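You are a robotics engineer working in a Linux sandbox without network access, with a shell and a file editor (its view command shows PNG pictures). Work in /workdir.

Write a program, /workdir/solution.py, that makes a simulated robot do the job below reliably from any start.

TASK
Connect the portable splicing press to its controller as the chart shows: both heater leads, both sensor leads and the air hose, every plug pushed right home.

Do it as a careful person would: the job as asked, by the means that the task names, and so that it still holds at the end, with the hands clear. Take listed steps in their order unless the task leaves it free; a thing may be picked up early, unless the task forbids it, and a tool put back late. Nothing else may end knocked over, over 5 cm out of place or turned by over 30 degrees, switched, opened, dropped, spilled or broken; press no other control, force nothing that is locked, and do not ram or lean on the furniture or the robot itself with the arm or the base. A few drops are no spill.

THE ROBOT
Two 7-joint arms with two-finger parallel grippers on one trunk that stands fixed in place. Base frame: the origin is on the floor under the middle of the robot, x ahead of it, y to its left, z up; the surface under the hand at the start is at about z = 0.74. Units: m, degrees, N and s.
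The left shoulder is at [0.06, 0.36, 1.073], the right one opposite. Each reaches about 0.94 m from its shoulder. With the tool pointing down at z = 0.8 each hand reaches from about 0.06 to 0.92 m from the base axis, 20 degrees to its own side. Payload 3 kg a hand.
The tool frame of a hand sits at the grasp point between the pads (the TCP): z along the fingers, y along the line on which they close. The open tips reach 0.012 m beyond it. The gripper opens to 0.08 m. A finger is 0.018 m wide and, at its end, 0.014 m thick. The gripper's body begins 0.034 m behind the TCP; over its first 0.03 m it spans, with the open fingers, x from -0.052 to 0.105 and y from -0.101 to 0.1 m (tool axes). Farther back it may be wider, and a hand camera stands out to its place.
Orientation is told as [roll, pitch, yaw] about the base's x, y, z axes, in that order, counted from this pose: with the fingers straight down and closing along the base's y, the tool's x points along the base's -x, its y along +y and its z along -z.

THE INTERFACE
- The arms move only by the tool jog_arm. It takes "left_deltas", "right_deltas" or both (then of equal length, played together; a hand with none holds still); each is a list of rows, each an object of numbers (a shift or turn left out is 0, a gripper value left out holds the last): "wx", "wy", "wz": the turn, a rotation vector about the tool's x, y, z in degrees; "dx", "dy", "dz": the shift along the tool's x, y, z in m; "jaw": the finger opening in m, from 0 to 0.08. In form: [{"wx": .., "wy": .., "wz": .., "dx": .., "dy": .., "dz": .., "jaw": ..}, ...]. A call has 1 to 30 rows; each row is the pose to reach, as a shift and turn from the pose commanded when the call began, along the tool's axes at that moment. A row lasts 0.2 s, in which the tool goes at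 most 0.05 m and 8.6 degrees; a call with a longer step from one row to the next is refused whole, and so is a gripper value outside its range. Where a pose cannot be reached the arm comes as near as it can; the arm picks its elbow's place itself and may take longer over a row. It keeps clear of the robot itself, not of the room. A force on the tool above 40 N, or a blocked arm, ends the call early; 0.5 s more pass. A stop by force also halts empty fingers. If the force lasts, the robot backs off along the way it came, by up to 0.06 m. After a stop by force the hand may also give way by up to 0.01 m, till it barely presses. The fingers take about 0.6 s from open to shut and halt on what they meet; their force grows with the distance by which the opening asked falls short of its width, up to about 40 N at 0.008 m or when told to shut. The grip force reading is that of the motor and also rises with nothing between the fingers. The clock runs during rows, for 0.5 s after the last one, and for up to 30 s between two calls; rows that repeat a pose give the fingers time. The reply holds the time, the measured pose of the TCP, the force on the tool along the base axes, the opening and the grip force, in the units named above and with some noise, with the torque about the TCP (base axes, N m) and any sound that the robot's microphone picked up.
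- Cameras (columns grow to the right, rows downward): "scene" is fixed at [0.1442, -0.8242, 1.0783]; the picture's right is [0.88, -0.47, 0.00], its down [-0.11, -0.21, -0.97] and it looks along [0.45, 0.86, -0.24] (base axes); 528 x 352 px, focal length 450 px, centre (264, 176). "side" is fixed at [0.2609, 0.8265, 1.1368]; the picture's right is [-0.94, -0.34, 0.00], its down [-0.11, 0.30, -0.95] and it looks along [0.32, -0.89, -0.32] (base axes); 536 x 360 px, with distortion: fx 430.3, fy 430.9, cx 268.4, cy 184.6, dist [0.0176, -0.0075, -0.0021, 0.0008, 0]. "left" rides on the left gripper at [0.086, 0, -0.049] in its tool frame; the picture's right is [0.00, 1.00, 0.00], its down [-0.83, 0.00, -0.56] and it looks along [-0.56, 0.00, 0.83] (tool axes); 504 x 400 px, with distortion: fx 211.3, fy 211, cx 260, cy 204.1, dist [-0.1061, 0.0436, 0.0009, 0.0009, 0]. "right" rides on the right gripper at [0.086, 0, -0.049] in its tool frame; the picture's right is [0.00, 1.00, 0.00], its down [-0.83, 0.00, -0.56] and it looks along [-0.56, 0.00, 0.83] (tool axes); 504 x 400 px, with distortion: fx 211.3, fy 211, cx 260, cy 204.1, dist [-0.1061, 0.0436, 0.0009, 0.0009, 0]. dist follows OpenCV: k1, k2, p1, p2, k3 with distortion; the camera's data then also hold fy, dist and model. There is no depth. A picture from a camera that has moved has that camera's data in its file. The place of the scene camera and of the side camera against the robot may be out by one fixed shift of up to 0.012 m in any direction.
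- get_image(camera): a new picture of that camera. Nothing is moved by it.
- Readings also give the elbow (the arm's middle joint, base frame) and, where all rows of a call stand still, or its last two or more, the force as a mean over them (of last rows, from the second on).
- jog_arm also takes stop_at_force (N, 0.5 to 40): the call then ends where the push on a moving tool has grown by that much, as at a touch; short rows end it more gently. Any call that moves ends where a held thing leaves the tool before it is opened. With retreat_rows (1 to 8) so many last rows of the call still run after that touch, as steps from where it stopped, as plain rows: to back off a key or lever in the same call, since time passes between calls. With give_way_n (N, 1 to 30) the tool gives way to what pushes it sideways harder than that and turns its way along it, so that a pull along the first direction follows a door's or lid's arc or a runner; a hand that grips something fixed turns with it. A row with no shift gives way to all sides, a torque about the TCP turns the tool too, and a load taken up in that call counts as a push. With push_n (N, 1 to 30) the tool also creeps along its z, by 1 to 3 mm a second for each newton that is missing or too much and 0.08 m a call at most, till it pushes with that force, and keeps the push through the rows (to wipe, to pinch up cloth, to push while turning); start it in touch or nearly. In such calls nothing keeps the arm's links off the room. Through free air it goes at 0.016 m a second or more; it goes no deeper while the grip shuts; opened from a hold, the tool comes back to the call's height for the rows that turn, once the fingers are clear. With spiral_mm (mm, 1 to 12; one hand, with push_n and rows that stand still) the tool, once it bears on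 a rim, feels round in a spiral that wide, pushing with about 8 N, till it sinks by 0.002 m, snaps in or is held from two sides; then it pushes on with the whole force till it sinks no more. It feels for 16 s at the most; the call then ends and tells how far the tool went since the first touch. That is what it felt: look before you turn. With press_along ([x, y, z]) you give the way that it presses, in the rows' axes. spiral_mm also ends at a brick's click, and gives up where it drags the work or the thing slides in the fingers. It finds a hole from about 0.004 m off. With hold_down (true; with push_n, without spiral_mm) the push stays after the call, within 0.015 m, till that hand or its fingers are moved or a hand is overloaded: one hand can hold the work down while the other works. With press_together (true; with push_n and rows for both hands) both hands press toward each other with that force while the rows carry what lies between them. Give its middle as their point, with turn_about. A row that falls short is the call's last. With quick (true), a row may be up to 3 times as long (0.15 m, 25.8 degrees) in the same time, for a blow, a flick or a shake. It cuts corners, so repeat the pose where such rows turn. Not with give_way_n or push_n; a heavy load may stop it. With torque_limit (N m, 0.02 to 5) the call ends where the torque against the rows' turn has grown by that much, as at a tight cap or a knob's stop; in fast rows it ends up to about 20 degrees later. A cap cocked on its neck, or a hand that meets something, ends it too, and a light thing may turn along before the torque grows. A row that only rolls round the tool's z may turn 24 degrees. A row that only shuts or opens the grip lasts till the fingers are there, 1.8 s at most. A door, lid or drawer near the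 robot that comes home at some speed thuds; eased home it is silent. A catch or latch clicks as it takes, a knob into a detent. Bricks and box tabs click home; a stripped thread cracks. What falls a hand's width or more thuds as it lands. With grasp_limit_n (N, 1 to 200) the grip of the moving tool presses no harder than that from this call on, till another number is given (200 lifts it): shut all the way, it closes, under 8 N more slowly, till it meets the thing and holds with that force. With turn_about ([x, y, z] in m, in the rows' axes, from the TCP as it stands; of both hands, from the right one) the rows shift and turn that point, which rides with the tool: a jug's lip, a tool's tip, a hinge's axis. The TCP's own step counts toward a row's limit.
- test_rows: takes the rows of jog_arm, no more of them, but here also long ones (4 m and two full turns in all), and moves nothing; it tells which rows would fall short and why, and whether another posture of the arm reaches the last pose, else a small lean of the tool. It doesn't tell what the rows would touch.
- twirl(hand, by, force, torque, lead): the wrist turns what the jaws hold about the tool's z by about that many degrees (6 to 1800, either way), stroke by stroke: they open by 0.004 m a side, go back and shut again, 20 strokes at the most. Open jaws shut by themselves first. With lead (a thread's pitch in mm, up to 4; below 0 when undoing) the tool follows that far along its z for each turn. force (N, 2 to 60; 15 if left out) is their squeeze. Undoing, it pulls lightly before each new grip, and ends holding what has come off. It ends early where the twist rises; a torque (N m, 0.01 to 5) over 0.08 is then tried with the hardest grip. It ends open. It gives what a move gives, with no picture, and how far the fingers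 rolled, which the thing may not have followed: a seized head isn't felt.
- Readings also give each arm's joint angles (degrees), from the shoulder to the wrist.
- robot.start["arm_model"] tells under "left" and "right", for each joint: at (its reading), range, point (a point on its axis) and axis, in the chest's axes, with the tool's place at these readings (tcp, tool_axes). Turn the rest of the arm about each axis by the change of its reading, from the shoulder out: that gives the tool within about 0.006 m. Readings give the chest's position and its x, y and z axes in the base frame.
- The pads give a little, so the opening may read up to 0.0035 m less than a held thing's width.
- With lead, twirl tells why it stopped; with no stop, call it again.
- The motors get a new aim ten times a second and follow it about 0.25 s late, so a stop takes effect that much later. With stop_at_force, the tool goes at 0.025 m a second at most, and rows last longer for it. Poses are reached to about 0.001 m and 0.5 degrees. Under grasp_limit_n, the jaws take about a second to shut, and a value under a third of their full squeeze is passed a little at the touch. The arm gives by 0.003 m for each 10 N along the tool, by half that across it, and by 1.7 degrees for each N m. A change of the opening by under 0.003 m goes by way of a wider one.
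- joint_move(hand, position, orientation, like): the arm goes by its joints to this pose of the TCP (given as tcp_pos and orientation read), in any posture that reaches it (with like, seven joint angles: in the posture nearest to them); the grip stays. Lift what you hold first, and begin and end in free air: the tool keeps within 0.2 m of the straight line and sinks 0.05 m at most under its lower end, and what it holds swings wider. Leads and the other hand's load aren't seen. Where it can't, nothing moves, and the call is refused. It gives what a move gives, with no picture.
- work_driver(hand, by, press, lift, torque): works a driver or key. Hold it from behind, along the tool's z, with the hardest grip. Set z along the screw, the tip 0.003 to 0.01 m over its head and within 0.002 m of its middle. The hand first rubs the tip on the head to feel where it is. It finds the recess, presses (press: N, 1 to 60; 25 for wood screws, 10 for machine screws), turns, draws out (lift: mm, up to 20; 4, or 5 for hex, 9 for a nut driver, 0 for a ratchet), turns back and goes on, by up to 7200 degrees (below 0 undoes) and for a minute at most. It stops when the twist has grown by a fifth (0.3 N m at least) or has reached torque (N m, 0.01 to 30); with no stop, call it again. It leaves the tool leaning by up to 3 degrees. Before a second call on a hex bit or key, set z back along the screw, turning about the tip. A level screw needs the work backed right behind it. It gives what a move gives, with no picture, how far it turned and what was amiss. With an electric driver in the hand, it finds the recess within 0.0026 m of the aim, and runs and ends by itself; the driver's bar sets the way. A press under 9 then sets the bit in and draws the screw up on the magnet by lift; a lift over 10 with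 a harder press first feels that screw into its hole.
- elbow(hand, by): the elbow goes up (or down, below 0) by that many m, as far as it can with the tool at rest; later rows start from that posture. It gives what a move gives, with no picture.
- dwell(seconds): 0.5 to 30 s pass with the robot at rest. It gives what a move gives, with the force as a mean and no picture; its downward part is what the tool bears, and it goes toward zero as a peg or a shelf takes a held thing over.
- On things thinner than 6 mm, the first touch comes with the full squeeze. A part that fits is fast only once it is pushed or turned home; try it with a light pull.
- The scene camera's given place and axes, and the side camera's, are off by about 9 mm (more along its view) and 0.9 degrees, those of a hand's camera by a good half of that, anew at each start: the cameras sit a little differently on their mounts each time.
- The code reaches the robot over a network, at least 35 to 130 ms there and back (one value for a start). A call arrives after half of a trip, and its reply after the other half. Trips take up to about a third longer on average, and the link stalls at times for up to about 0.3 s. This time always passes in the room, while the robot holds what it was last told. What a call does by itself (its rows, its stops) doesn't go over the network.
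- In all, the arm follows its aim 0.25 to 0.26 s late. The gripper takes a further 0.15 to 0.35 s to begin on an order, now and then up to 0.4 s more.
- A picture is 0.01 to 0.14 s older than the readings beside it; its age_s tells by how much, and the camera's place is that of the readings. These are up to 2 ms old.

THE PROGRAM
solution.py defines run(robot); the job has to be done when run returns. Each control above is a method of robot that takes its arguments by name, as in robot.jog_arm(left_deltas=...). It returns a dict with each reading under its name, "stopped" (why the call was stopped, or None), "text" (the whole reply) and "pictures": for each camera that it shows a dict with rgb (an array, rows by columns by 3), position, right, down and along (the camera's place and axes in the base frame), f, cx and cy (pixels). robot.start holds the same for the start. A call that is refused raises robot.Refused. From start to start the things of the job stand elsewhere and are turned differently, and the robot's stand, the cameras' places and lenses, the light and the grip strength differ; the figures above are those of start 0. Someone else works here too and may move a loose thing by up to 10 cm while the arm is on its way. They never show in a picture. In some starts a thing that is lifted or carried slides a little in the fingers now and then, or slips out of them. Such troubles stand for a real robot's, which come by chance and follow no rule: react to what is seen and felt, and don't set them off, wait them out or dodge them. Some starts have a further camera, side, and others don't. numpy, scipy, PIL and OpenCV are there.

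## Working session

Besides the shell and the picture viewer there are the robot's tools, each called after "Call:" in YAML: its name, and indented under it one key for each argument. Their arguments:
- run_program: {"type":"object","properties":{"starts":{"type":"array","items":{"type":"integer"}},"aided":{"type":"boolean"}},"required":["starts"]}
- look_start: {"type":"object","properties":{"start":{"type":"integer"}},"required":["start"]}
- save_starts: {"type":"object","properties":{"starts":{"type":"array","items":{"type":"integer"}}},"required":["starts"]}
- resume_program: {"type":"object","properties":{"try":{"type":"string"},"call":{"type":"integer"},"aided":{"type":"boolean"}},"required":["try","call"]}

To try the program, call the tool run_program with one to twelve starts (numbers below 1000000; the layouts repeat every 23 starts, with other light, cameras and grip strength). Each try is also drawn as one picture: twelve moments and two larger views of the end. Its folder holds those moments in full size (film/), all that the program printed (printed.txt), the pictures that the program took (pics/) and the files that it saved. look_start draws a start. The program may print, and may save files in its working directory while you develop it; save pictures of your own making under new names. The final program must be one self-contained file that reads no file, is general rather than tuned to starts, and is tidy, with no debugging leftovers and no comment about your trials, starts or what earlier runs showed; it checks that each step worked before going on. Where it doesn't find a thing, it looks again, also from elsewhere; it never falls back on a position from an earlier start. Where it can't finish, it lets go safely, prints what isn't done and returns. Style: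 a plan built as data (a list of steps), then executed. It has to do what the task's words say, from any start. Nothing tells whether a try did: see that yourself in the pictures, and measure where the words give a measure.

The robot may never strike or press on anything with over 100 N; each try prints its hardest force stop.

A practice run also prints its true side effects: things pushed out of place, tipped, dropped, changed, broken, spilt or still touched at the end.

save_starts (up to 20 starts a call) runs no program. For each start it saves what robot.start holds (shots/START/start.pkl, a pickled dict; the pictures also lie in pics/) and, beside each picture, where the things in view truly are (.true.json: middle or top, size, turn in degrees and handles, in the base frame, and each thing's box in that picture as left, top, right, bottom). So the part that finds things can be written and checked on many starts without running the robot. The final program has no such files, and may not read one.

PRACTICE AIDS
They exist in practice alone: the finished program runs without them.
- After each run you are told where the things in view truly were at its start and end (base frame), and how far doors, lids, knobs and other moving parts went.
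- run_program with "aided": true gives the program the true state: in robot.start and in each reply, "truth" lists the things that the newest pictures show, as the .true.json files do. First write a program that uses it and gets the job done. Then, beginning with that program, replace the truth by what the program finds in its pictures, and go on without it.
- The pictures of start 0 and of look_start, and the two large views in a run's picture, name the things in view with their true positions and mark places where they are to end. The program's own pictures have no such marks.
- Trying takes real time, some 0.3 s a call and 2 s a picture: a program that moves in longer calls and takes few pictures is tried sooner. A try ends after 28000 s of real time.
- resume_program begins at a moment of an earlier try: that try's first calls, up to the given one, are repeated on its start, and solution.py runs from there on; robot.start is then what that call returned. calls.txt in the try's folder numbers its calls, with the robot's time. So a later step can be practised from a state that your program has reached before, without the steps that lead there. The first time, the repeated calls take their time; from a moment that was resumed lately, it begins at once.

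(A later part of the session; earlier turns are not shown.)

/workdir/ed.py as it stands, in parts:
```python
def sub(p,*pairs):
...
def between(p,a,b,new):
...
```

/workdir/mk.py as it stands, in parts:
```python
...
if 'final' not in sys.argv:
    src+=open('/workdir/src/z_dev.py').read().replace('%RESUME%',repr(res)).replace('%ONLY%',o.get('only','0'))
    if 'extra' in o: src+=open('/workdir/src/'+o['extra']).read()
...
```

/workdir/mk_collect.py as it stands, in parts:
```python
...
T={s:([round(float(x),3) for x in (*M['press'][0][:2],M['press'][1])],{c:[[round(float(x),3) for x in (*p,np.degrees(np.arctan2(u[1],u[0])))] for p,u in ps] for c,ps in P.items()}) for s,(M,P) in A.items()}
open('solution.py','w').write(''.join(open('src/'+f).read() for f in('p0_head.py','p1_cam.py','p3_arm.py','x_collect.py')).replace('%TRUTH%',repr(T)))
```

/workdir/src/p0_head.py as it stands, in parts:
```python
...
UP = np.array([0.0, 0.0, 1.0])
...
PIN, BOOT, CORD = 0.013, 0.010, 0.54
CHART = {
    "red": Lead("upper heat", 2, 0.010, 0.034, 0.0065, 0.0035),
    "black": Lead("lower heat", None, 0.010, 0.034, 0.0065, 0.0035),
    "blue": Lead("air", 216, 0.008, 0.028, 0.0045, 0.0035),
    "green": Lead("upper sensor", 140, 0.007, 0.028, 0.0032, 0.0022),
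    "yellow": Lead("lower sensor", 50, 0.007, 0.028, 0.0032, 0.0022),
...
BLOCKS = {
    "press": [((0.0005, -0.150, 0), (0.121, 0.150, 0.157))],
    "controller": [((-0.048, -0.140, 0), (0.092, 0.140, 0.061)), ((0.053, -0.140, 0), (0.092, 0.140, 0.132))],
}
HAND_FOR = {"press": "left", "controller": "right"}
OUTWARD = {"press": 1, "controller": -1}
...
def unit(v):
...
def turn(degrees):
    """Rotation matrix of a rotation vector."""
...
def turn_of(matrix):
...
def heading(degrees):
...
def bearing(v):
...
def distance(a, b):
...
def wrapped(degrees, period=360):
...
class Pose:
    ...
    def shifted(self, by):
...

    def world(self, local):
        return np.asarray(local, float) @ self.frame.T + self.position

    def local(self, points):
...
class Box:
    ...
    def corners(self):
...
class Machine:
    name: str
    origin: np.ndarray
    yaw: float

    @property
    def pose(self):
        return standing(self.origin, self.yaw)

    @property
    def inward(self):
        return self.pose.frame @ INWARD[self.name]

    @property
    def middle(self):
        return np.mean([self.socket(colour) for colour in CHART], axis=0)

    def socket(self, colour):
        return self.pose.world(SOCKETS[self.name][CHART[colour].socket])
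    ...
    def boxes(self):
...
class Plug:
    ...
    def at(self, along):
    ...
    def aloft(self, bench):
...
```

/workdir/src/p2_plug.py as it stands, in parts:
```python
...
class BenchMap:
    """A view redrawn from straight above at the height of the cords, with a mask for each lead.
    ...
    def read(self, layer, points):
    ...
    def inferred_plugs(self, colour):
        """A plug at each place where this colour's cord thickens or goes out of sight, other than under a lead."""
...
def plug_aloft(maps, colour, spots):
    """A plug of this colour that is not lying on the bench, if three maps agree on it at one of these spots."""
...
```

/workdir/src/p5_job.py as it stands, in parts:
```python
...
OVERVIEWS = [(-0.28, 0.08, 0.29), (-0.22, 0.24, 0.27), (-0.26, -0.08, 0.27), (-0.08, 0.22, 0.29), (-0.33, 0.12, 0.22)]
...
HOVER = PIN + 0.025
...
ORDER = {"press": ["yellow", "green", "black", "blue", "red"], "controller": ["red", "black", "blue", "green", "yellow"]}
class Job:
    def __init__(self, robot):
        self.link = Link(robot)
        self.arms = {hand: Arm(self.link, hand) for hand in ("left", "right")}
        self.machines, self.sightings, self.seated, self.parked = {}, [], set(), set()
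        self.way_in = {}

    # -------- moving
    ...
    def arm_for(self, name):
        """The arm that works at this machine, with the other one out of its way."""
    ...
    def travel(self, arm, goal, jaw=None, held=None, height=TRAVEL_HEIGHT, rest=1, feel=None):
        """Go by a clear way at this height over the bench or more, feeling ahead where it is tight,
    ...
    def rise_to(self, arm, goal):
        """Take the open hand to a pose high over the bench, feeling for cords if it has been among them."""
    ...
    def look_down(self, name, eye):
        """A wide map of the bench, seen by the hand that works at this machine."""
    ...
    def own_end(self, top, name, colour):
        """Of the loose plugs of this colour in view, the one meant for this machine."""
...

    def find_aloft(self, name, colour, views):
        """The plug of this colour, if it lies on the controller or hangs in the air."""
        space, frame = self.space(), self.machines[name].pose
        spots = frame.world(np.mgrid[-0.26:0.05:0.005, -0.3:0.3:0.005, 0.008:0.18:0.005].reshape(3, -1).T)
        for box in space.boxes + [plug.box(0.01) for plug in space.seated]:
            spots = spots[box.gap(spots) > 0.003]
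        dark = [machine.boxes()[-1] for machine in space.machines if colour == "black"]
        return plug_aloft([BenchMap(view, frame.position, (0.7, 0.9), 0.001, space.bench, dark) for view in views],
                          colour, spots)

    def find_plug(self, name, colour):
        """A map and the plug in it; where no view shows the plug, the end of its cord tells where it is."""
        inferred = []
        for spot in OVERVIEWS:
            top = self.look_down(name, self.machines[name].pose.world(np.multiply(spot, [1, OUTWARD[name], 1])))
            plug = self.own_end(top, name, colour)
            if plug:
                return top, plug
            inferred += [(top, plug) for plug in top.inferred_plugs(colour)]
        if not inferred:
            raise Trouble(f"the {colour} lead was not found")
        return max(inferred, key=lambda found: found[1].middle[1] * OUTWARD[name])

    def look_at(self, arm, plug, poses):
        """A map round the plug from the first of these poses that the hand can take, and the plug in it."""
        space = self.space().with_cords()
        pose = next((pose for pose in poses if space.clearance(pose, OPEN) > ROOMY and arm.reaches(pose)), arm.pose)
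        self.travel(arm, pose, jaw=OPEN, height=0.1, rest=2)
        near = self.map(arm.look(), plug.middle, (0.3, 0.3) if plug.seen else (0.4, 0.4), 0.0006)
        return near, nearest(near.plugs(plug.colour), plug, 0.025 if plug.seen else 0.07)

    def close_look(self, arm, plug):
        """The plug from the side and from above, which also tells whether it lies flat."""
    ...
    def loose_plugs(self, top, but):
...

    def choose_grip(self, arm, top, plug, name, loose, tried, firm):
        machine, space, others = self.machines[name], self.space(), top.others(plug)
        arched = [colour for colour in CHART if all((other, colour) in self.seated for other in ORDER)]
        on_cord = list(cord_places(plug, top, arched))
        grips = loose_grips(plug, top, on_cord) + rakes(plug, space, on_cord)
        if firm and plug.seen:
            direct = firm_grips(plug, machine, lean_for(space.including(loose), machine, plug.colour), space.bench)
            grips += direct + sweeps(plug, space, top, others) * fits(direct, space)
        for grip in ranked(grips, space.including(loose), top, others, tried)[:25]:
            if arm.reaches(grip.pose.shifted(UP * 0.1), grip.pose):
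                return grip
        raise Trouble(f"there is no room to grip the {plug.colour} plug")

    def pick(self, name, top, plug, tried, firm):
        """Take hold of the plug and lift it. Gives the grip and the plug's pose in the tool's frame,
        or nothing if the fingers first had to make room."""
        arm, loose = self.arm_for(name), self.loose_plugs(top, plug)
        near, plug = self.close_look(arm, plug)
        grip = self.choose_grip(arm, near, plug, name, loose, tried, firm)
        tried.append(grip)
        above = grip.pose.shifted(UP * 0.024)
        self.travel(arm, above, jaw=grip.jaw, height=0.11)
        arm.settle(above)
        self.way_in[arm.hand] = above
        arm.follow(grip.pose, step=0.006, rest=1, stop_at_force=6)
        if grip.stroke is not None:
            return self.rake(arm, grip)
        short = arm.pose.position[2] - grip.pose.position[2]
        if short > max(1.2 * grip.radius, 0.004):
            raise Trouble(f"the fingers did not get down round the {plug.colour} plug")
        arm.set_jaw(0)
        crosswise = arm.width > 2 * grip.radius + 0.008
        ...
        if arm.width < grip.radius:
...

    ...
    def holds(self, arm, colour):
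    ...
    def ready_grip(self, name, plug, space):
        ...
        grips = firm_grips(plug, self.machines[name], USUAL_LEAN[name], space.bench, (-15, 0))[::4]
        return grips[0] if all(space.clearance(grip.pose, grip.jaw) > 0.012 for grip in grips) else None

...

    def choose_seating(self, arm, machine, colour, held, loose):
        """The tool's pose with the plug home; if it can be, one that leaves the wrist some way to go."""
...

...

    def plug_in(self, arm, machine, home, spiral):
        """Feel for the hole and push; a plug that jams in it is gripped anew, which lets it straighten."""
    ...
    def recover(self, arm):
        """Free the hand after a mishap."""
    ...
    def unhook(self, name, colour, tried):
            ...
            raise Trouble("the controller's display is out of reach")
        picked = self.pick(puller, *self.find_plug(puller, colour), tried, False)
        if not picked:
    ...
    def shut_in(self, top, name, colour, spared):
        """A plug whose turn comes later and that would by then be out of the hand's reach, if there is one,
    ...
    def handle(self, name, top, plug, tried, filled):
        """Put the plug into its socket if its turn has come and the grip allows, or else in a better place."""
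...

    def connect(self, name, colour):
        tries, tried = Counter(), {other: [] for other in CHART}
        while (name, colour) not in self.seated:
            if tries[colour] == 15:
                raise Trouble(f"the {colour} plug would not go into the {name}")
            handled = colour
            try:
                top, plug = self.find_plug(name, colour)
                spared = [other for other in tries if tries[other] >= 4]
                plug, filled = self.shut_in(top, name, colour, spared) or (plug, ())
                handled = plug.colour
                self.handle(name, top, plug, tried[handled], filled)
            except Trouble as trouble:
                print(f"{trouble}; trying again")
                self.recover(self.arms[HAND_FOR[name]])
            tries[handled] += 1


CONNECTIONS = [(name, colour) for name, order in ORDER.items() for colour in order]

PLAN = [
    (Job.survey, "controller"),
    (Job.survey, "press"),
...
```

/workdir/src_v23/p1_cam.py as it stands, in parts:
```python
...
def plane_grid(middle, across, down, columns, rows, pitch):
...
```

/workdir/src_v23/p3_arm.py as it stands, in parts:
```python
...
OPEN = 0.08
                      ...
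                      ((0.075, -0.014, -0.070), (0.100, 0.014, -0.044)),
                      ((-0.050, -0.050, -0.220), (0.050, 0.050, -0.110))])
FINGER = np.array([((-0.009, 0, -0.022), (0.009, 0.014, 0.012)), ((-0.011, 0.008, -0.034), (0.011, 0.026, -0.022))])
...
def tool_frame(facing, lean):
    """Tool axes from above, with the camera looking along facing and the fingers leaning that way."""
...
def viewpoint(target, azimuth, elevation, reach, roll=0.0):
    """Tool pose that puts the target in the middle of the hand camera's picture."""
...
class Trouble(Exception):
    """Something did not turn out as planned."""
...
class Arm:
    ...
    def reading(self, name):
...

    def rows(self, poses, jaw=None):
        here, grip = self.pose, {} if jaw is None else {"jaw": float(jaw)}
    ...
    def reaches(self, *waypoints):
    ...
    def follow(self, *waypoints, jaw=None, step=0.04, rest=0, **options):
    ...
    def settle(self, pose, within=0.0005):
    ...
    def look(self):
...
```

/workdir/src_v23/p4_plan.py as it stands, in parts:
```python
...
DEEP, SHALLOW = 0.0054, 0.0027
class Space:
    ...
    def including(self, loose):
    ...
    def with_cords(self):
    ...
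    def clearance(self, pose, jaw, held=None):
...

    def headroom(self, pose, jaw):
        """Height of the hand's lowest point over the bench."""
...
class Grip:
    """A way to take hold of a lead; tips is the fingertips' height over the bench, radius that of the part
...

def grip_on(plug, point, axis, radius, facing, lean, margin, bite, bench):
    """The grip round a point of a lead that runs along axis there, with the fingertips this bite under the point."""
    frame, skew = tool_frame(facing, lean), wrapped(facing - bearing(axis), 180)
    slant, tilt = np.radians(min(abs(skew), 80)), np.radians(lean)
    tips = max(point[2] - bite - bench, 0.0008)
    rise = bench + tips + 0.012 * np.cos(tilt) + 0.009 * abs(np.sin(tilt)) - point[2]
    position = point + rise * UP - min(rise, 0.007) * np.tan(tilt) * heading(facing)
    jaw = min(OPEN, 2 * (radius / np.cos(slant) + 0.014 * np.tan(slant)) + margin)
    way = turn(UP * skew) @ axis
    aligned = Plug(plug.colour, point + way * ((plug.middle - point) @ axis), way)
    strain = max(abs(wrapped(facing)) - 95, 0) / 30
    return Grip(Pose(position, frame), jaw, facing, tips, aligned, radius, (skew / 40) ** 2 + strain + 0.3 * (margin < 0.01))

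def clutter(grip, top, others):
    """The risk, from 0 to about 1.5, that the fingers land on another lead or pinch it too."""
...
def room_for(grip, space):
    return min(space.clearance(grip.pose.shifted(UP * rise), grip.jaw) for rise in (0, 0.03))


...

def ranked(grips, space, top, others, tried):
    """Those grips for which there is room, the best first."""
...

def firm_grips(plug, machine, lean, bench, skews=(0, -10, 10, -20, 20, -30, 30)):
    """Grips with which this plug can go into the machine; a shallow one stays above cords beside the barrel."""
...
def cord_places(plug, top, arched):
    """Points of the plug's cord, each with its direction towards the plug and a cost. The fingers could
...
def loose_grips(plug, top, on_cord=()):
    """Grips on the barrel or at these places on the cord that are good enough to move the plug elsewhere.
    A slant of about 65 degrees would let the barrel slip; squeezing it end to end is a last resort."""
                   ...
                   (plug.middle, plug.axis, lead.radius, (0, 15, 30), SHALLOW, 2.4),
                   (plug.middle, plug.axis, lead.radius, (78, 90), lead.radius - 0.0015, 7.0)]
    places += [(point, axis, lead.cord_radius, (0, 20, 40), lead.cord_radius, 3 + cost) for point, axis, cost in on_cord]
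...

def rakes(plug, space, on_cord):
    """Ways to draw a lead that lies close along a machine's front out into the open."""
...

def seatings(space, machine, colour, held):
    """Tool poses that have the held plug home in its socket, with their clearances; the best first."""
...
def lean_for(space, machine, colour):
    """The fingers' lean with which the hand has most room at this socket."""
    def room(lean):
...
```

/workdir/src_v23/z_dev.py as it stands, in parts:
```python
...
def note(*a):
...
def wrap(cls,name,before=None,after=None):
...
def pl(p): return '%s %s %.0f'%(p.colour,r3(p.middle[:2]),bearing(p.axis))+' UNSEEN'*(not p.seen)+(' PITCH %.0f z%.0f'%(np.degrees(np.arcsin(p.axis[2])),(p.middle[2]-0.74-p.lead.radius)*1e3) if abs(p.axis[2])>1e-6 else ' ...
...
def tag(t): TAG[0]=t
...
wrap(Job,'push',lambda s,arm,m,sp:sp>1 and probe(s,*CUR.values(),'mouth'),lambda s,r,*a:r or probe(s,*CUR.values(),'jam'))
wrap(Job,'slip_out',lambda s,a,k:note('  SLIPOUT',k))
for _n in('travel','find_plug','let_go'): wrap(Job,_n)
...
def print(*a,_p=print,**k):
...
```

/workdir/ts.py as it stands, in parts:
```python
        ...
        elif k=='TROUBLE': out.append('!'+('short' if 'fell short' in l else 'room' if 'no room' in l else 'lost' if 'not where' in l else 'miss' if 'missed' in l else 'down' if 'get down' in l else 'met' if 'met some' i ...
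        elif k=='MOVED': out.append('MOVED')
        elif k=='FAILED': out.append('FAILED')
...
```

View /workdir/v/a.png

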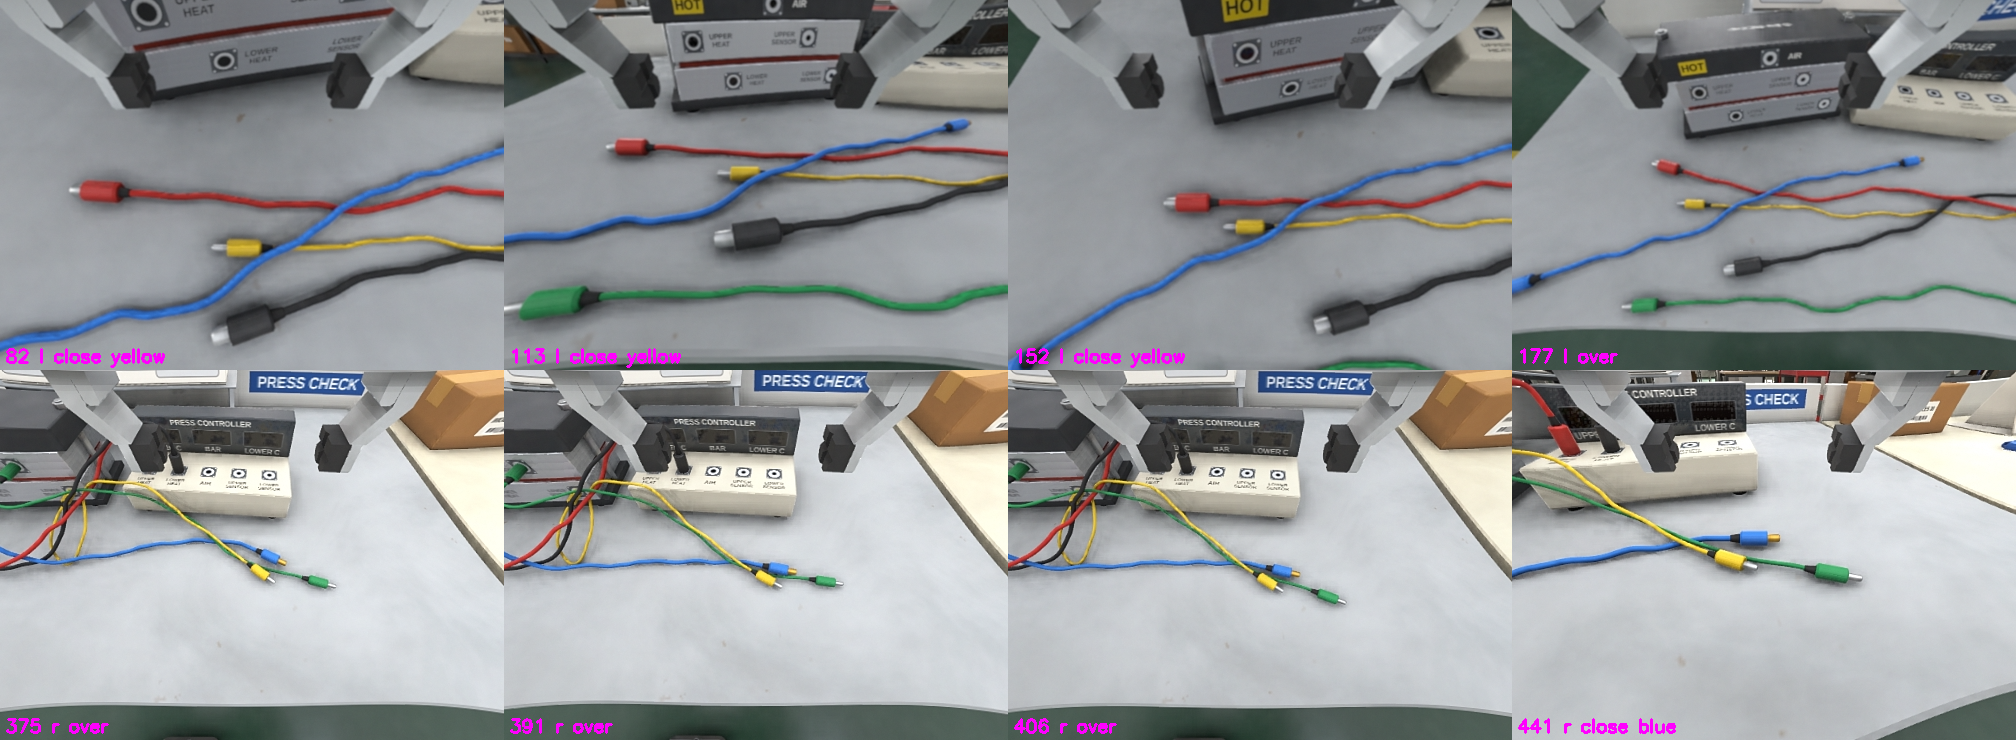

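```bash
cd /workdir && cat > e1.py <<'E'
from ed import *
sub('p3_arm.py','''((-0.050, -0.050, -0.220), (0.050, 0.050, -0.110))''','''((-0.058, -0.078, -0.230), (0.058, 0.078, -0.105))''',
'''    def rows(self, poses, jaw=None):''','''    @property
    def wrist_spare(self):
        """How many degrees farther the wrist can bend back."""
        return self.reading("joint angles")[5] - self.link.robot.start["arm_model"][self.hand]["range"][5][0]

    def rows(self, poses, jaw=None):''')
sub('p0_head.py','''    def world(self, local):''','''    def raised_by(self, degrees):
        """With the z axis this much nearer to straight up."""
        return Pose(self.position, turn(degrees * unit(np.cross(self.frame[:, 2], UP))) @ self.frame)

    def near(self, other, shift, degrees):
        return distance(self.position, other.position) < shift and np.linalg.norm(turn_of(self.frame.T @ other.frame)) < degrees

    def world(self, local):''')
sub('p0_head.py','raised_by','pitched')
sub('p4_plan.py','''    def headroom(self, pose, jaw):''','''    def floor_under(self, point):
        under = np.r_[point[:2], self.bench + 0.01]
        return max([self.bench] + [box.corners()[:, 2].max() for box in self.boxes if box.gap(under) < 0])

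    def headroom(self, pose, jaw):''',
'''    slant, tilt = np.radians(min(abs(skew), 80)), np.radians(lean)
    tips =''','''    tilt = np.radians(lean)
    tips =''',
'''    jaw = min(OPEN, 2 * (radius / np.cos(slant) + 0.014 * np.tan(slant)) + margin)
''','',
'''    return Grip(Pose(position, frame), jaw, facing, tips, aligned, radius, (skew / 40) ** 2 + strain + 0.3 * (margin < 0.01))''',
'''    return Grip(Pose(position, frame), jaw_for(radius, skew, margin), facing, tips, aligned, radius,
                (skew / 40) ** 2 + strain + 0.3 * (margin < 0.01))''',
'''def grip_on(plug,''','''def jaw_for(radius, skew, margin):
    slant = np.radians(min(abs(skew), 80))
    return min(OPEN, 2 * (radius / np.cos(slant) + 0.014 * np.tan(slant)) + margin)


def grip_on(plug,''',
'''    return min(space.clearance(grip.pose.shifted(UP * rise), grip.jaw) for rise in (0, 0.03))
''','''    moves = [0, UP * 0.03] + ([] if grip.stroke is None else [grip.stroke / 2, grip.stroke])
    return min(space.clearance(grip.pose.shifted(move), grip.jaw) for move in moves)
''')
between('p4_plan.py','def ranked(','def firm_grips(','''def repeats(grip, earlier):
    if grip.stroke is not None and earlier.stroke is not None:
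        return unit(grip.stroke) @ unit(earlier.stroke) > 0.7
    return grip.pose.near(earlier.pose, 0.03, 20) and abs(grip.tips - earlier.tips) < 0.001


def ranked(grips, space, top, others, tried):
    """Those grips for which there is room, the best first. The more has been tried, the better a firm one is."""
    usable, corded = [], space.with_cords()
    for grip in grips:
        gap = room_for(grip, space)
        if gap > 0.004:
            again = 1.5 * sum(repeats(grip, earlier) for earlier in tried)
            squeeze = max(0.015 - gap, 0) * 60 + 2 * (corded.clearance(grip.pose, grip.jaw) < 0)
            risk = 7 * clutter(grip, top, others) - 0.4 * len(tried) if grip.firm else 3 * clutter(grip, top, others)
            usable.append(replace(grip, cost=grip.cost + squeeze + again + risk))
    return sorted(usable, key=lambda grip: grip.cost)


''')
sub('p4_plan.py','''    """Grips on the barrel or at these places on the cord that''','''    """Grips on the barrel, on the pin or at these places on the cord that''',
'''                   (plug.middle, plug.axis, lead.radius, (78, 90), lead.radius - 0.0015, 7.0)]''',
'''                   (plug.at(lead.barrel / 2 + 0.011), plug.axis, lead.pin_radius, (0, 15), SHALLOW, 2.7),
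                   (plug.middle, plug.axis, lead.radius, (78, 90), lead.radius - 0.0015, 7.0)]''')
between('p4_plan.py','def rakes(','def seatings(','''def aloft_grips(plug, bench):
    """Grips on a plug that is off the bench, across its axis and the deeper the better."""
    grips = []
    for facing, lean, short in product(range(-90, 121, 15), (0, 20, 40, -25), (0.003, 0.007, 0.0105)):
        frame = tool_frame(facing, lean)
        _, across, along = abs(plug.axis @ frame)
        skew, way = np.degrees(np.arcsin(min(across, 1))), heading(facing + 180 * (heading(facing) @ plug.axis < 0.2))
        if skew < 46:
            grips.append(Grip(Pose(plug.middle - short * frame[:, 2], frame), jaw_for(plug.lead.radius, skew, 0.015), facing,
                              plug.middle[2] - bench, replace(plug, axis=way), plug.lead.radius,
                              (skew / 40) ** 2 + 2 * along ** 4 + 100 * short))
    return grips


def rakes(plug, space, on_cord):
    """Ways to draw a lead that lies close along a machine's front, or on the controller, out into the open."""
    lead, found = plug.lead, []
    places = [(plug.at(-0.004), plug.axis, lead.radius, 4.0)] * plug.seen
    places += [(point, axis, lead.cord_radius, 5 + cost) for point, axis, cost in on_cord]
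    for (point, axis, radius, cost), machine in product(places, space.machines):
        low, high = BLOCKS[machine.name][0]
        x, y, _ = machine.pose.local(point)
        depth, floor = low[0] - x, space.floor_under(point)
        tips = max(radius - 0.004, 0.0012) if floor == space.bench else floor - space.bench + 0.0055
        if not (-0.1 < depth < 0.075 and abs(y) < high[1] + 0.04 and abs(axis @ heading(machine.yaw)) < 0.7
                and 0 < point[2] - floor < 0.02):
            continue
        for slew, lean, past in product((0, 12, -12, 30, -30), (20, 30), (1.6, 1.1, 0.6)):
            facing, stroke = machine.yaw + slew, max(0.07 - depth, 0.03) + past * radius
            corner = Pose(np.r_[point[:2], space.bench + tips] + past * radius * heading(facing), tool_frame(facing, lean))
            found.append(Grip(Pose(corner.world([-0.009, 0, -0.012]), corner.frame), 0.0, facing, tips, plug, radius,
                              cost + (slew / 30) ** 2 + lean / 100 + (1.6 - past) / 2, stroke=-stroke * heading(facing)))
    return found


def sweeps(plug, space, top, others):
    """Ways to push leads that lie close beside the barrel away from it, from beyond its pin or behind its boot."""
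    def crowded(middle, away):
        return np.count_nonzero(top.read(others, plane_grid(middle, plug.axis, away, 26, 28, 0.001))) > 30

    found, ground = [], np.r_[plug.middle[:2], top.corner[2]]
    beyond, behind = plug.lead.barrel / 2 + PIN, -plug.lead.barrel / 2 - BOOT
    spots = [*product((beyond + 0.019, beyond + 0.035), (0, -0.008, -0.016)), (behind - 0.016, 0.014), (behind - 0.035, 0.014)]
    for side, (along, aside), reach in product((90, -90), spots, (0.04, 0.026)):
        away = heading(bearing(plug.axis) + side)
        line, facing = ground + along * heading(bearing(plug.axis)), wrapped(bearing(away), 180)
        pose = Pose(np.r_[line[:2], top.bench + 0.0138] + aside * away, tool_frame(facing, 0))
        stroke = (reach - min(aside, 0)) * away
        if (crowded(ground + (plug.lead.radius + 0.012) * away, away) and crowded(line + (aside + 0.02) * away, away)
                and min(box.gap(pose.position + stroke) for box in space.boxes) > 0.05):
            found.append(Grip(pose, 0.0, facing, 0.0018, plug, 0.0, 0.8 + 8 * abs(along) - 10 * reach, stroke=stroke))
    return found


def with_sweeps(grips, plug, space, top, others, tried):
    """The ranked grips, and among them the sweeps, each priced with the best grip that it would make way for."""
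    clearing = [sweep for sweep in ranked(sweeps(plug, space, top, others), space, top, others, tried)
                if clutter(sweep, top, others) < 0.4]
    offsets = top.spots(np.indices(others.shape)[::-1].transpose(1, 2, 0), 0.0035) - plug.middle
    left = others * np.all([offsets @ sweep.stroke < 0 for sweep in clearing], axis=0)
    then = ranked(grips, space, top, left, tried)[:1] if clearing else []
    return sorted(ranked(grips, space, top, others, tried) + [replace(sweep, cost=sweep.cost + grip.cost)
                                                              for sweep in clearing for grip in then], key=lambda grip: grip.cost)


''')
between('p5_job.py','    def find_aloft(','    def look_at(','''    def find_aloft(self, name, colour, views):
        """The plug of this colour, if it lies on the controller or hangs in the air."""
        arm, machine, space = self.arm_for(name), self.machines[name], self.space()
        for azimuth in (0, -35, 35):
            self.rise_to(arm, viewpoint(machine.pose.world([-0.04, 0, 0.05]), machine.yaw + azimuth, 58, 0.3))
            views = views + [arm.look()]
        spots = machine.pose.world(np.mgrid[-0.26:0.05:0.005, -0.3:0.3:0.005, 0.008:0.18:0.005].reshape(3, -1).T)
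        for box in space.boxes + [plug.box(0.01) for plug in space.seated]:
            spots = spots[box.gap(spots) > 0.003]
        dark = [other.boxes()[-1] for other in space.machines if colour == "black"]
        return plug_aloft([BenchMap(view, machine.origin, (0.7, 0.9), 0.001, space.bench, dark) for view in views], colour, spots)

    def find_plug(self, name, colour, trust):
        """A map and the plug in it. Trust says where to expect it first: "bench", "air" or, on the bench again,
        "cord", by which a plug that no view shows is at the end of its cord."""
        tops = []
        for spot in OVERVIEWS:
            tops.append(self.look_down(name, self.machines[name].pose.world(np.multiply(spot, [1, OUTWARD[name], 1]))))
            plug = self.own_end(tops[-1], name, colour)
            if plug:
                break
        top = tops[-1] if plug else tops[0]
        if trust == "air" or (trust == "bench" and plug is None):
            plug = self.find_aloft(name, colour, [top.view for top in tops]) or plug
        found = [(top, plug)] if plug else [(top, plug) for top in tops for plug in top.inferred_plugs(colour)]
        if not found:
            raise Trouble(f"the {colour} lead was not found")
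        return max(found, key=lambda pair: pair[1].middle[1] * OUTWARD[name])

''')
between('p5_job.py','    def choose_grip(','        arm.settle(above)','''    def obstructed(self, grip):
        return any(grip.pose.near(pose, 0.03, 25) for pose in self.obstructions)

    def choose_grip(self, arm, top, plug, name, loose, tried, firm):
        machine, space, others = self.machines[name], self.space().including(loose), top.others(plug)
        if plug.aloft(top.bench):
            grips = ranked(aloft_grips(plug, top.bench) + rakes(plug, space, []), space, top, others, tried)
        else:
            arched = [colour for colour in CHART if all((other, colour) in self.seated for other in ORDER)]
            on_cord = list(cord_places(plug, top, arched))
            grips = loose_grips(plug, top, on_cord) + rakes(plug, space, on_cord)
            if firm and plug.seen:
                grips += firm_grips(plug, machine, lean_for(space, machine, plug.colour), space.bench)
            grips = with_sweeps(grips, plug, space, top, others, tried)
        for grip in sorted(grips, key=self.obstructed)[:25]:
            if arm.reaches(grip.pose.shifted(UP * 0.1), grip.pose):
                return grip
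        raise Trouble(f"there is no room to grip the {plug.colour} plug")

    def pick(self, name, top, plug, tried, firm):
        """Take hold of the plug and lift it. Gives the grip and the plug's pose in the tool's frame,
        or nothing if the fingers first had to make room."""
        arm, loose = self.arm_for(name), self.loose_plugs(top, plug)
        near, plug = (top, plug) if plug.aloft(top.bench) else self.close_look(arm, plug)
        grip = self.choose_grip(arm, near, plug, name, loose, tried, firm)
        tried.append(grip)
        above = grip.pose.shifted(UP * 0.024)
        self.way_in[arm.hand] = above
        try:
            self.travel(arm, above, jaw=grip.jaw, height=0.11)
        except Trouble:
            self.obstructions.append(grip.pose)
            self.way_in[arm.hand] = arm.pose
            raise
''')
sub('p5_job.py','''        arm.settle(above)
        self.way_in[arm.hand] = above
''','''        arm.settle(above)
''','''        self.way_in = {}
''','''        self.way_in, self.obstructions = {}, []
''','''        return grips[0] if all(space.clearance(grip.pose, grip.jaw) > 0.012 for grip in grips) else None''',
'''        roomy = all(space.clearance(grip.pose, grip.jaw) > 0.012 and not self.obstructed(grip) for grip in grips)
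        return grips[0] if roomy else None''',
'''*self.find_plug(puller, colour), tried''','''*self.find_plug(puller, colour, "cord"), tried''')
between('p5_job.py','    def choose_seating(','    def plug_in(','''    def line_up(self, arm, machine, colour, held, loose):
        """Bring the held plug before its socket, if it can be from a side that leaves the wrist some way to go.
        Gives the tool's pose with the plug home."""
        homes, tried = seatings(self.space().including(loose), machine, colour, held), []
        easy = [(home, 9) for home, gap in homes if gap > 0.002]
        for home, spare in easy + [(home, 0) for home, gap in homes[:8] if gap > -0.003]:
            hover = home.shifted(-machine.inward * HOVER)
            if (spare and any(home.near(other, 1, 8) for other in tried)) or not arm.reaches(hover, home, home.pitched(spare)):
                continue
            tried.append(home)
            with suppress(OutOfReach):
                self.travel(arm, hover, held=held, height=0.07, feel=12)
                if arm.wrist_spare >= spare / 2 - 1 * (not spare):
                    return home
        raise Trouble(f"there is no room at the {colour} plug's socket")

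    def insert(self, name, colour, held, loose):
        """Carry the plug to its socket and push it home, or else bring it back. Tells whether it snapped in."""
        arm, machine = self.arm_for(name), self.machines[name]
        lifted = arm.pose
        with suppress(Trouble):
            home = self.line_up(arm, machine, colour, held, loose)
            if any(self.holds(arm, colour) and self.plug_in(arm, machine, home, spiral) for spiral in (6, 10)):
                return True
        if arm.wrist_spare < 15:
            arm.follow(arm.pose.shifted(UP * 0.03 - heading(machine.yaw) * 0.03).pitched(-25), step=0.015, stop_at_force=8)
        self.travel(arm, lifted, held=held, height=0.07, feel=12)
        return False

''')
sub('p5_job.py','if arm.wrist_spare >= spare / 2 - 1 * (not spare):','if not spare or arm.wrist_spare > 4.5:')
between('p5_job.py','    def connect(','CONNECTIONS =','''    def connect(self, name, colour):
        tries, tried, mishaps = Counter(), {other: [] for other in CHART}, 0
        while (name, colour) not in self.seated:
            if tries[colour] == 15:
                raise Trouble(f"the {colour} plug would not go into the {name}")
            handled = colour
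            try:
                top, plug = self.find_plug(name, colour, ("bench", "air", "cord")[mishaps % 3])
                swept = tried[colour] and tried[colour][-1].stroke is not None
                spared = [other for other in CHART if tries[other] >= 4 or (swept and tries[other])]
                plug, filled = self.shut_in(top, name, colour, spared) or (plug, ())
                handled = plug.colour
                self.handle(name, top, plug, tried[handled], filled)
                mishaps = 0
            except Trouble as trouble:
                print(f"{trouble}; trying again")
                self.recover(self.arms[HAND_FOR[name]])
                mishaps += 1
            tries[handled] += 1


''')
E
python e1.py; python mk.py; cat ed.py; python t_pl.py 023_start44:223:red 023_start44:239:red 023_start44:334:red 023_start44:381:red 023_start85:83:yellow 023_start85:139:yellow 023_start84:398:blue 023_start50:248:red 2>&1 | cut -c1-150
```

```text
def sub(p,*pairs):
    p='/workdir/src/'+p; s=open(p).read()
    for a,b in zip(pairs[::2],pairs[1::2]):
        assert s.count(a)==1,(s.count(a),a); s=s.replace(a,b)
    open(p,'w').write(s)
def between(p,a,b,new):
    p='/workdir/src/'+p; s=open(p).read(); i=s.index(a); j=s.index(b,i) if b else len(s); open(p,'w').write(s[:i]+new+s[j:])
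023_start44:223:red  stroke None r 6.5 face -62 tips 7 cost 3.8 0.7s
   places 47 (array([ 0.6345, -0.0811,  0.7499]), -87) 0.1s
023_start44:239:red  stroke None r 6.5 face -62 tips 7 cost 3.9 0.7s
   places 47 (array([ 0.6345, -0.0811,  0.7499]), -87) 0.1s
023_start44:334:red  stroke None r 6.5 face -62 tips 7 cost 3.6 2.2s
   places 45 (array([ 0.6335, -0.0611,  0.7499]), -87) 0.1s
023_start44:381:red  stroke None r 6.5 face -63 tips 7 cost 4.1 1.3s
   places 65 (array([ 0.6245, -0.0816,  0.7499]), -87) 0.1s
023_start85:83:yellow  stroke [-0.04    0.0007  0.    ] r 0.0 face -1 tips 2 cost 1.3 2.2s
   places 721 (array([0.6621, 0.2044, 0.7469]), 87) 0.3s
023_start85:139:yellow  stroke None r 7.0 face -93 tips 2 cost 6.9 2.2s
   places 664 (array([0.5433, 0.281 , 0.7469]), 102) 0.3s
023_start84:398:blue  stroke None r 4.5 face 78 tips 5 cost 3.8 1.1s
   places 548 (array([ 0.4992, -0.2369,  0.7479]), -109) 0.3s
023_start50:248:red  stroke None r 6.5 face -73 tips 7 cost 3.5 2.1s
   places 63 (array([ 0.7311, -0.1005,  0.7493]), -86) 0.1s
```

View /workdir/v/a.png

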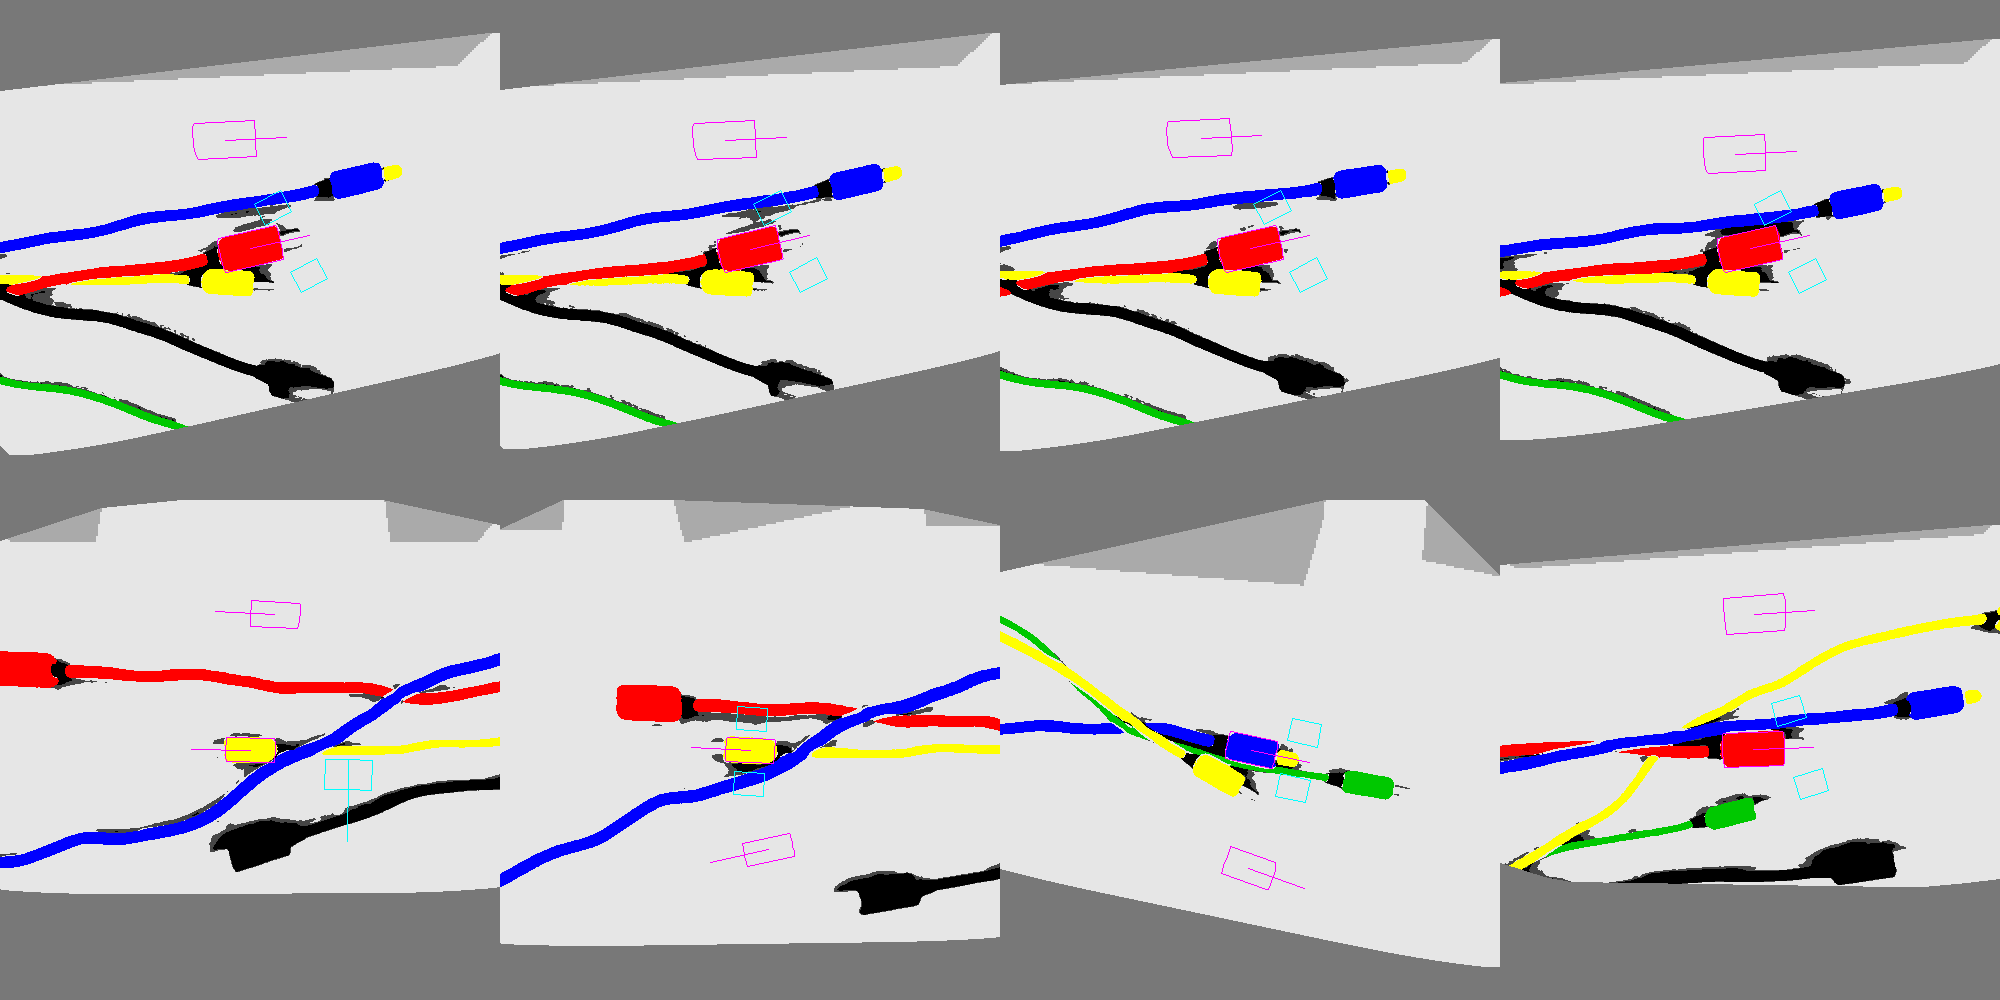

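```bash
cd /workdir && cat > e1.py <<'E'
from ed import *
sub('p4_plan.py','''    moves = [0, UP * 0.03] + ([] if grip.stroke is None else [grip.stroke / 2, grip.stroke])
    return min(space.clearance(grip.pose.shifted(move), grip.jaw) for move in moves)
''','''    gaps = [space.clearance(grip.pose.shifted(UP * rise), grip.jaw) for rise in (0, 0.03)]
    if grip.stroke is not None:
        gaps += [space.including(()).clearance(grip.pose.shifted(grip.stroke * part), 0) for part in (0.5, 1)]
    return min(gaps)
''','''    def crowded(middle, away):
        return np.count_nonzero(top.read(others, plane_grid(middle, plug.axis, away, 26, 28, 0.001))) > 30
''','''    def crowd(middle, away):
        patch = plane_grid(middle, plug.axis, away, 26, 28, 0.001)
        return {colour for colour, mask in top.masks.items() if np.count_nonzero(top.read(others, patch) * top.read(mask, patch)) > 30}
''','''(crowded(ground + (plug.lead.radius + 0.012) * away, away) and crowded(line + (aside + 0.02) * away, away)''',
'''(crowd(ground + (plug.lead.radius + 0.012) * away, away) & crowd(line + (aside + 0.02) * away, away)''')
E
python e1.py; python mk.py; python t_pl.py 023_start85:83:yellow 023_start85:139:yellow 023_start85:168:yellow 023_start78:258:black 022_start57:198:red 022_start50:264:red 023_start82:38:yellow 023_start81:366:green 2>&1 | cut -c1-150 | grep -v places
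```

```text
023_start85:83:yellow  stroke None r 3.2 face -91 tips 4 cost 2.7 1.0s
023_start85:139:yellow  stroke [ 0.0479 -0.0026  0.    ] r 0.0 face -3 tips 2 cost 0.9 2.4s
023_start85:168:yellow  stroke [-0.0399  0.0021  0.    ] r 0.0 face -3 tips 2 cost 0.8 2.8s
023_start78:258:black firm stroke None r 10.0 face 96 tips 5 cost 1.0 3.3s
022_start57:198:red firm stroke None r 10.0 face 113 tips 7 cost 2.1 2.6s
022_start50:264:red  stroke [0.0479 0.0036 0.    ] r 0.0 face 4 tips 2 cost 7.6 2.3s
023_start82:38:yellow  stroke [ 0.0399 -0.0031  0.    ] r 0.0 face -4 tips 2 cost 0.8 3.3s
023_start81:366:green  stroke [0.0504 0.0244 0.    ] r 0.0 face 26 tips 2 cost 1.4 3.2s
```

View /workdir/v/a.png

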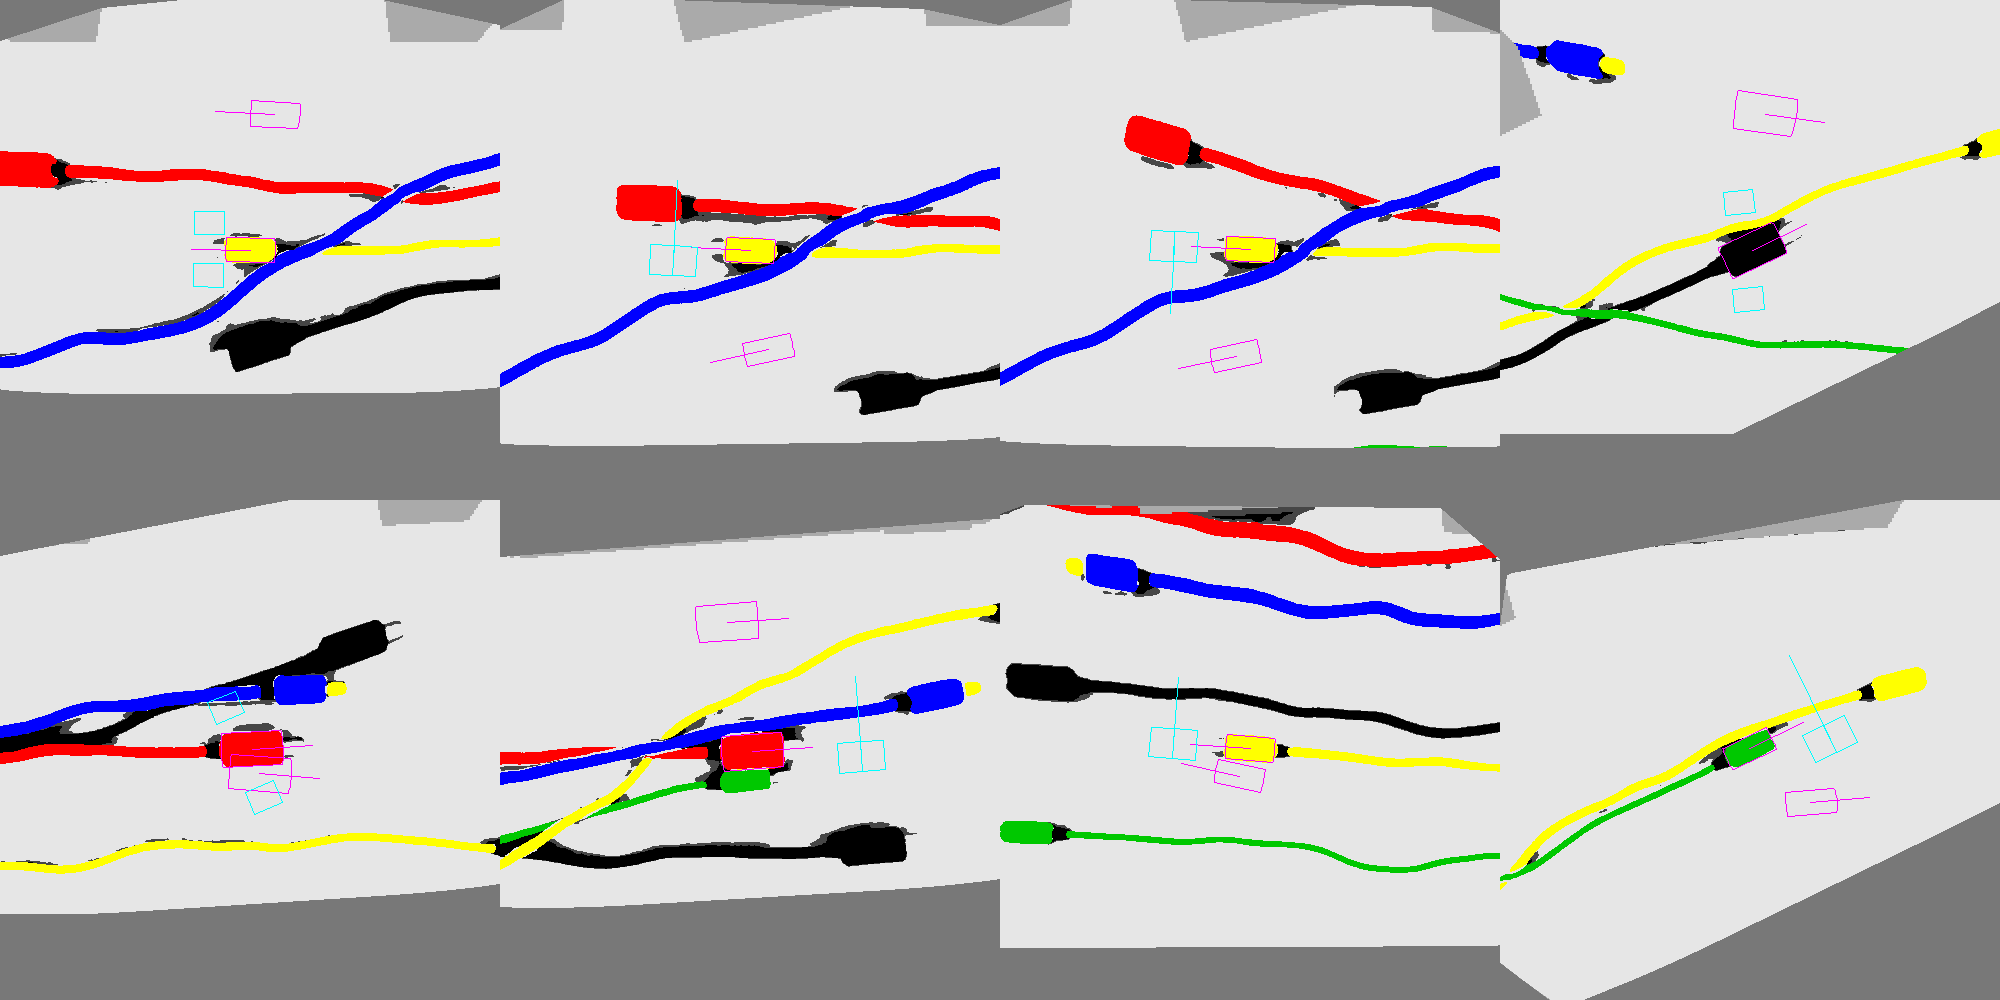

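```bash
cd /workdir && cat > e1.py <<'E'
from ed import *
between('p4_plan.py','def with_sweeps(','def seatings(','''def with_sweeps(grips, plug, space, top, others, tried):
    """The ranked grips, and among them the sweeps, each priced with the best grip that it would make way for."""
    def unswept(points):
        return np.all([(points - plug.middle) @ sweep.stroke < 0 for sweep in clearing], axis=0)

    found = ranked(grips, space, top, others, tried)
    clearing = [sweep for sweep in ranked(sweeps(plug, space, top, others), space, top, others, tried)
                if clutter(sweep, top, others) < 0.4]
    if clearing:
        cells = top.spots(np.indices(others.shape)[::-1].transpose(1, 2, 0), 0.0035)
        staying = [other for other in space.loose if unswept(other.middle) or (other.middle - plug.middle) @ plug.axis < 0.015]
        for grip in ranked(grips, space.including(staying), top, others * unswept(cells), tried)[:1]:
            found += [replace(sweep, cost=sweep.cost + grip.cost) for sweep in clearing]
    return sorted(found, key=lambda grip: grip.cost)


''')
sub('p4_plan.py','''(plug.at(lead.barrel / 2 + 0.011), plug.axis, lead.pin_radius, (0, 15), SHALLOW, 2.7),''','''(plug.at(lead.barrel / 2 + 0.0125), plug.axis, lead.pin_radius, (0, 15, 30), SHALLOW, 2.7),''')
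sub('z_dev.py','''wrap(Job,'slip_out',''','''wrap(Job,'find_aloft',lambda s,*a:tag('aloft'),lambda s,r,*a:note('  ALOFT',r and pl(r)))
wrap(Job,'line_up',None,lambda s,r,arm,*a:note('  lined spare %.0f'%arm.wrist_spare))
wrap(Job,'slip_out',''')
E
python e1.py; python mk.py; python t_pl.py 022_start57:198:red 022_start50:264:red 2>&1 | cut -c1-150 | grep -v places; python - <<'E'
s=open('/workdir/ts.py').read()
s=s.replace("""'L' if re.search(r' r(7|8|10)\\.0',l) else 'C')""","""'L' if re.search(r' r(7|8|10)\\.0',l) else 'N' if re.search(r' r(3\\.2|4\\.5|6\\.5)',l) else 'C')""").replace("        elif k=='MOVED'","        elif k=='ALOFT': out.append('AIR'+'-'*('None' in l))\n        elif k=='MOVED'")
open('/workdir/ts.py','w').write(s)
E
rm -rf src_v24; cp -r src src_v24
```

```text
022_start57:198:red  stroke [0.0399 0.0021 0.    ] r 0.0 face 3 tips 2 cost 0.8 2.6s
022_start50:264:red  stroke None r 6.5 face -56 tips 7 cost 4.2 2.2s
```

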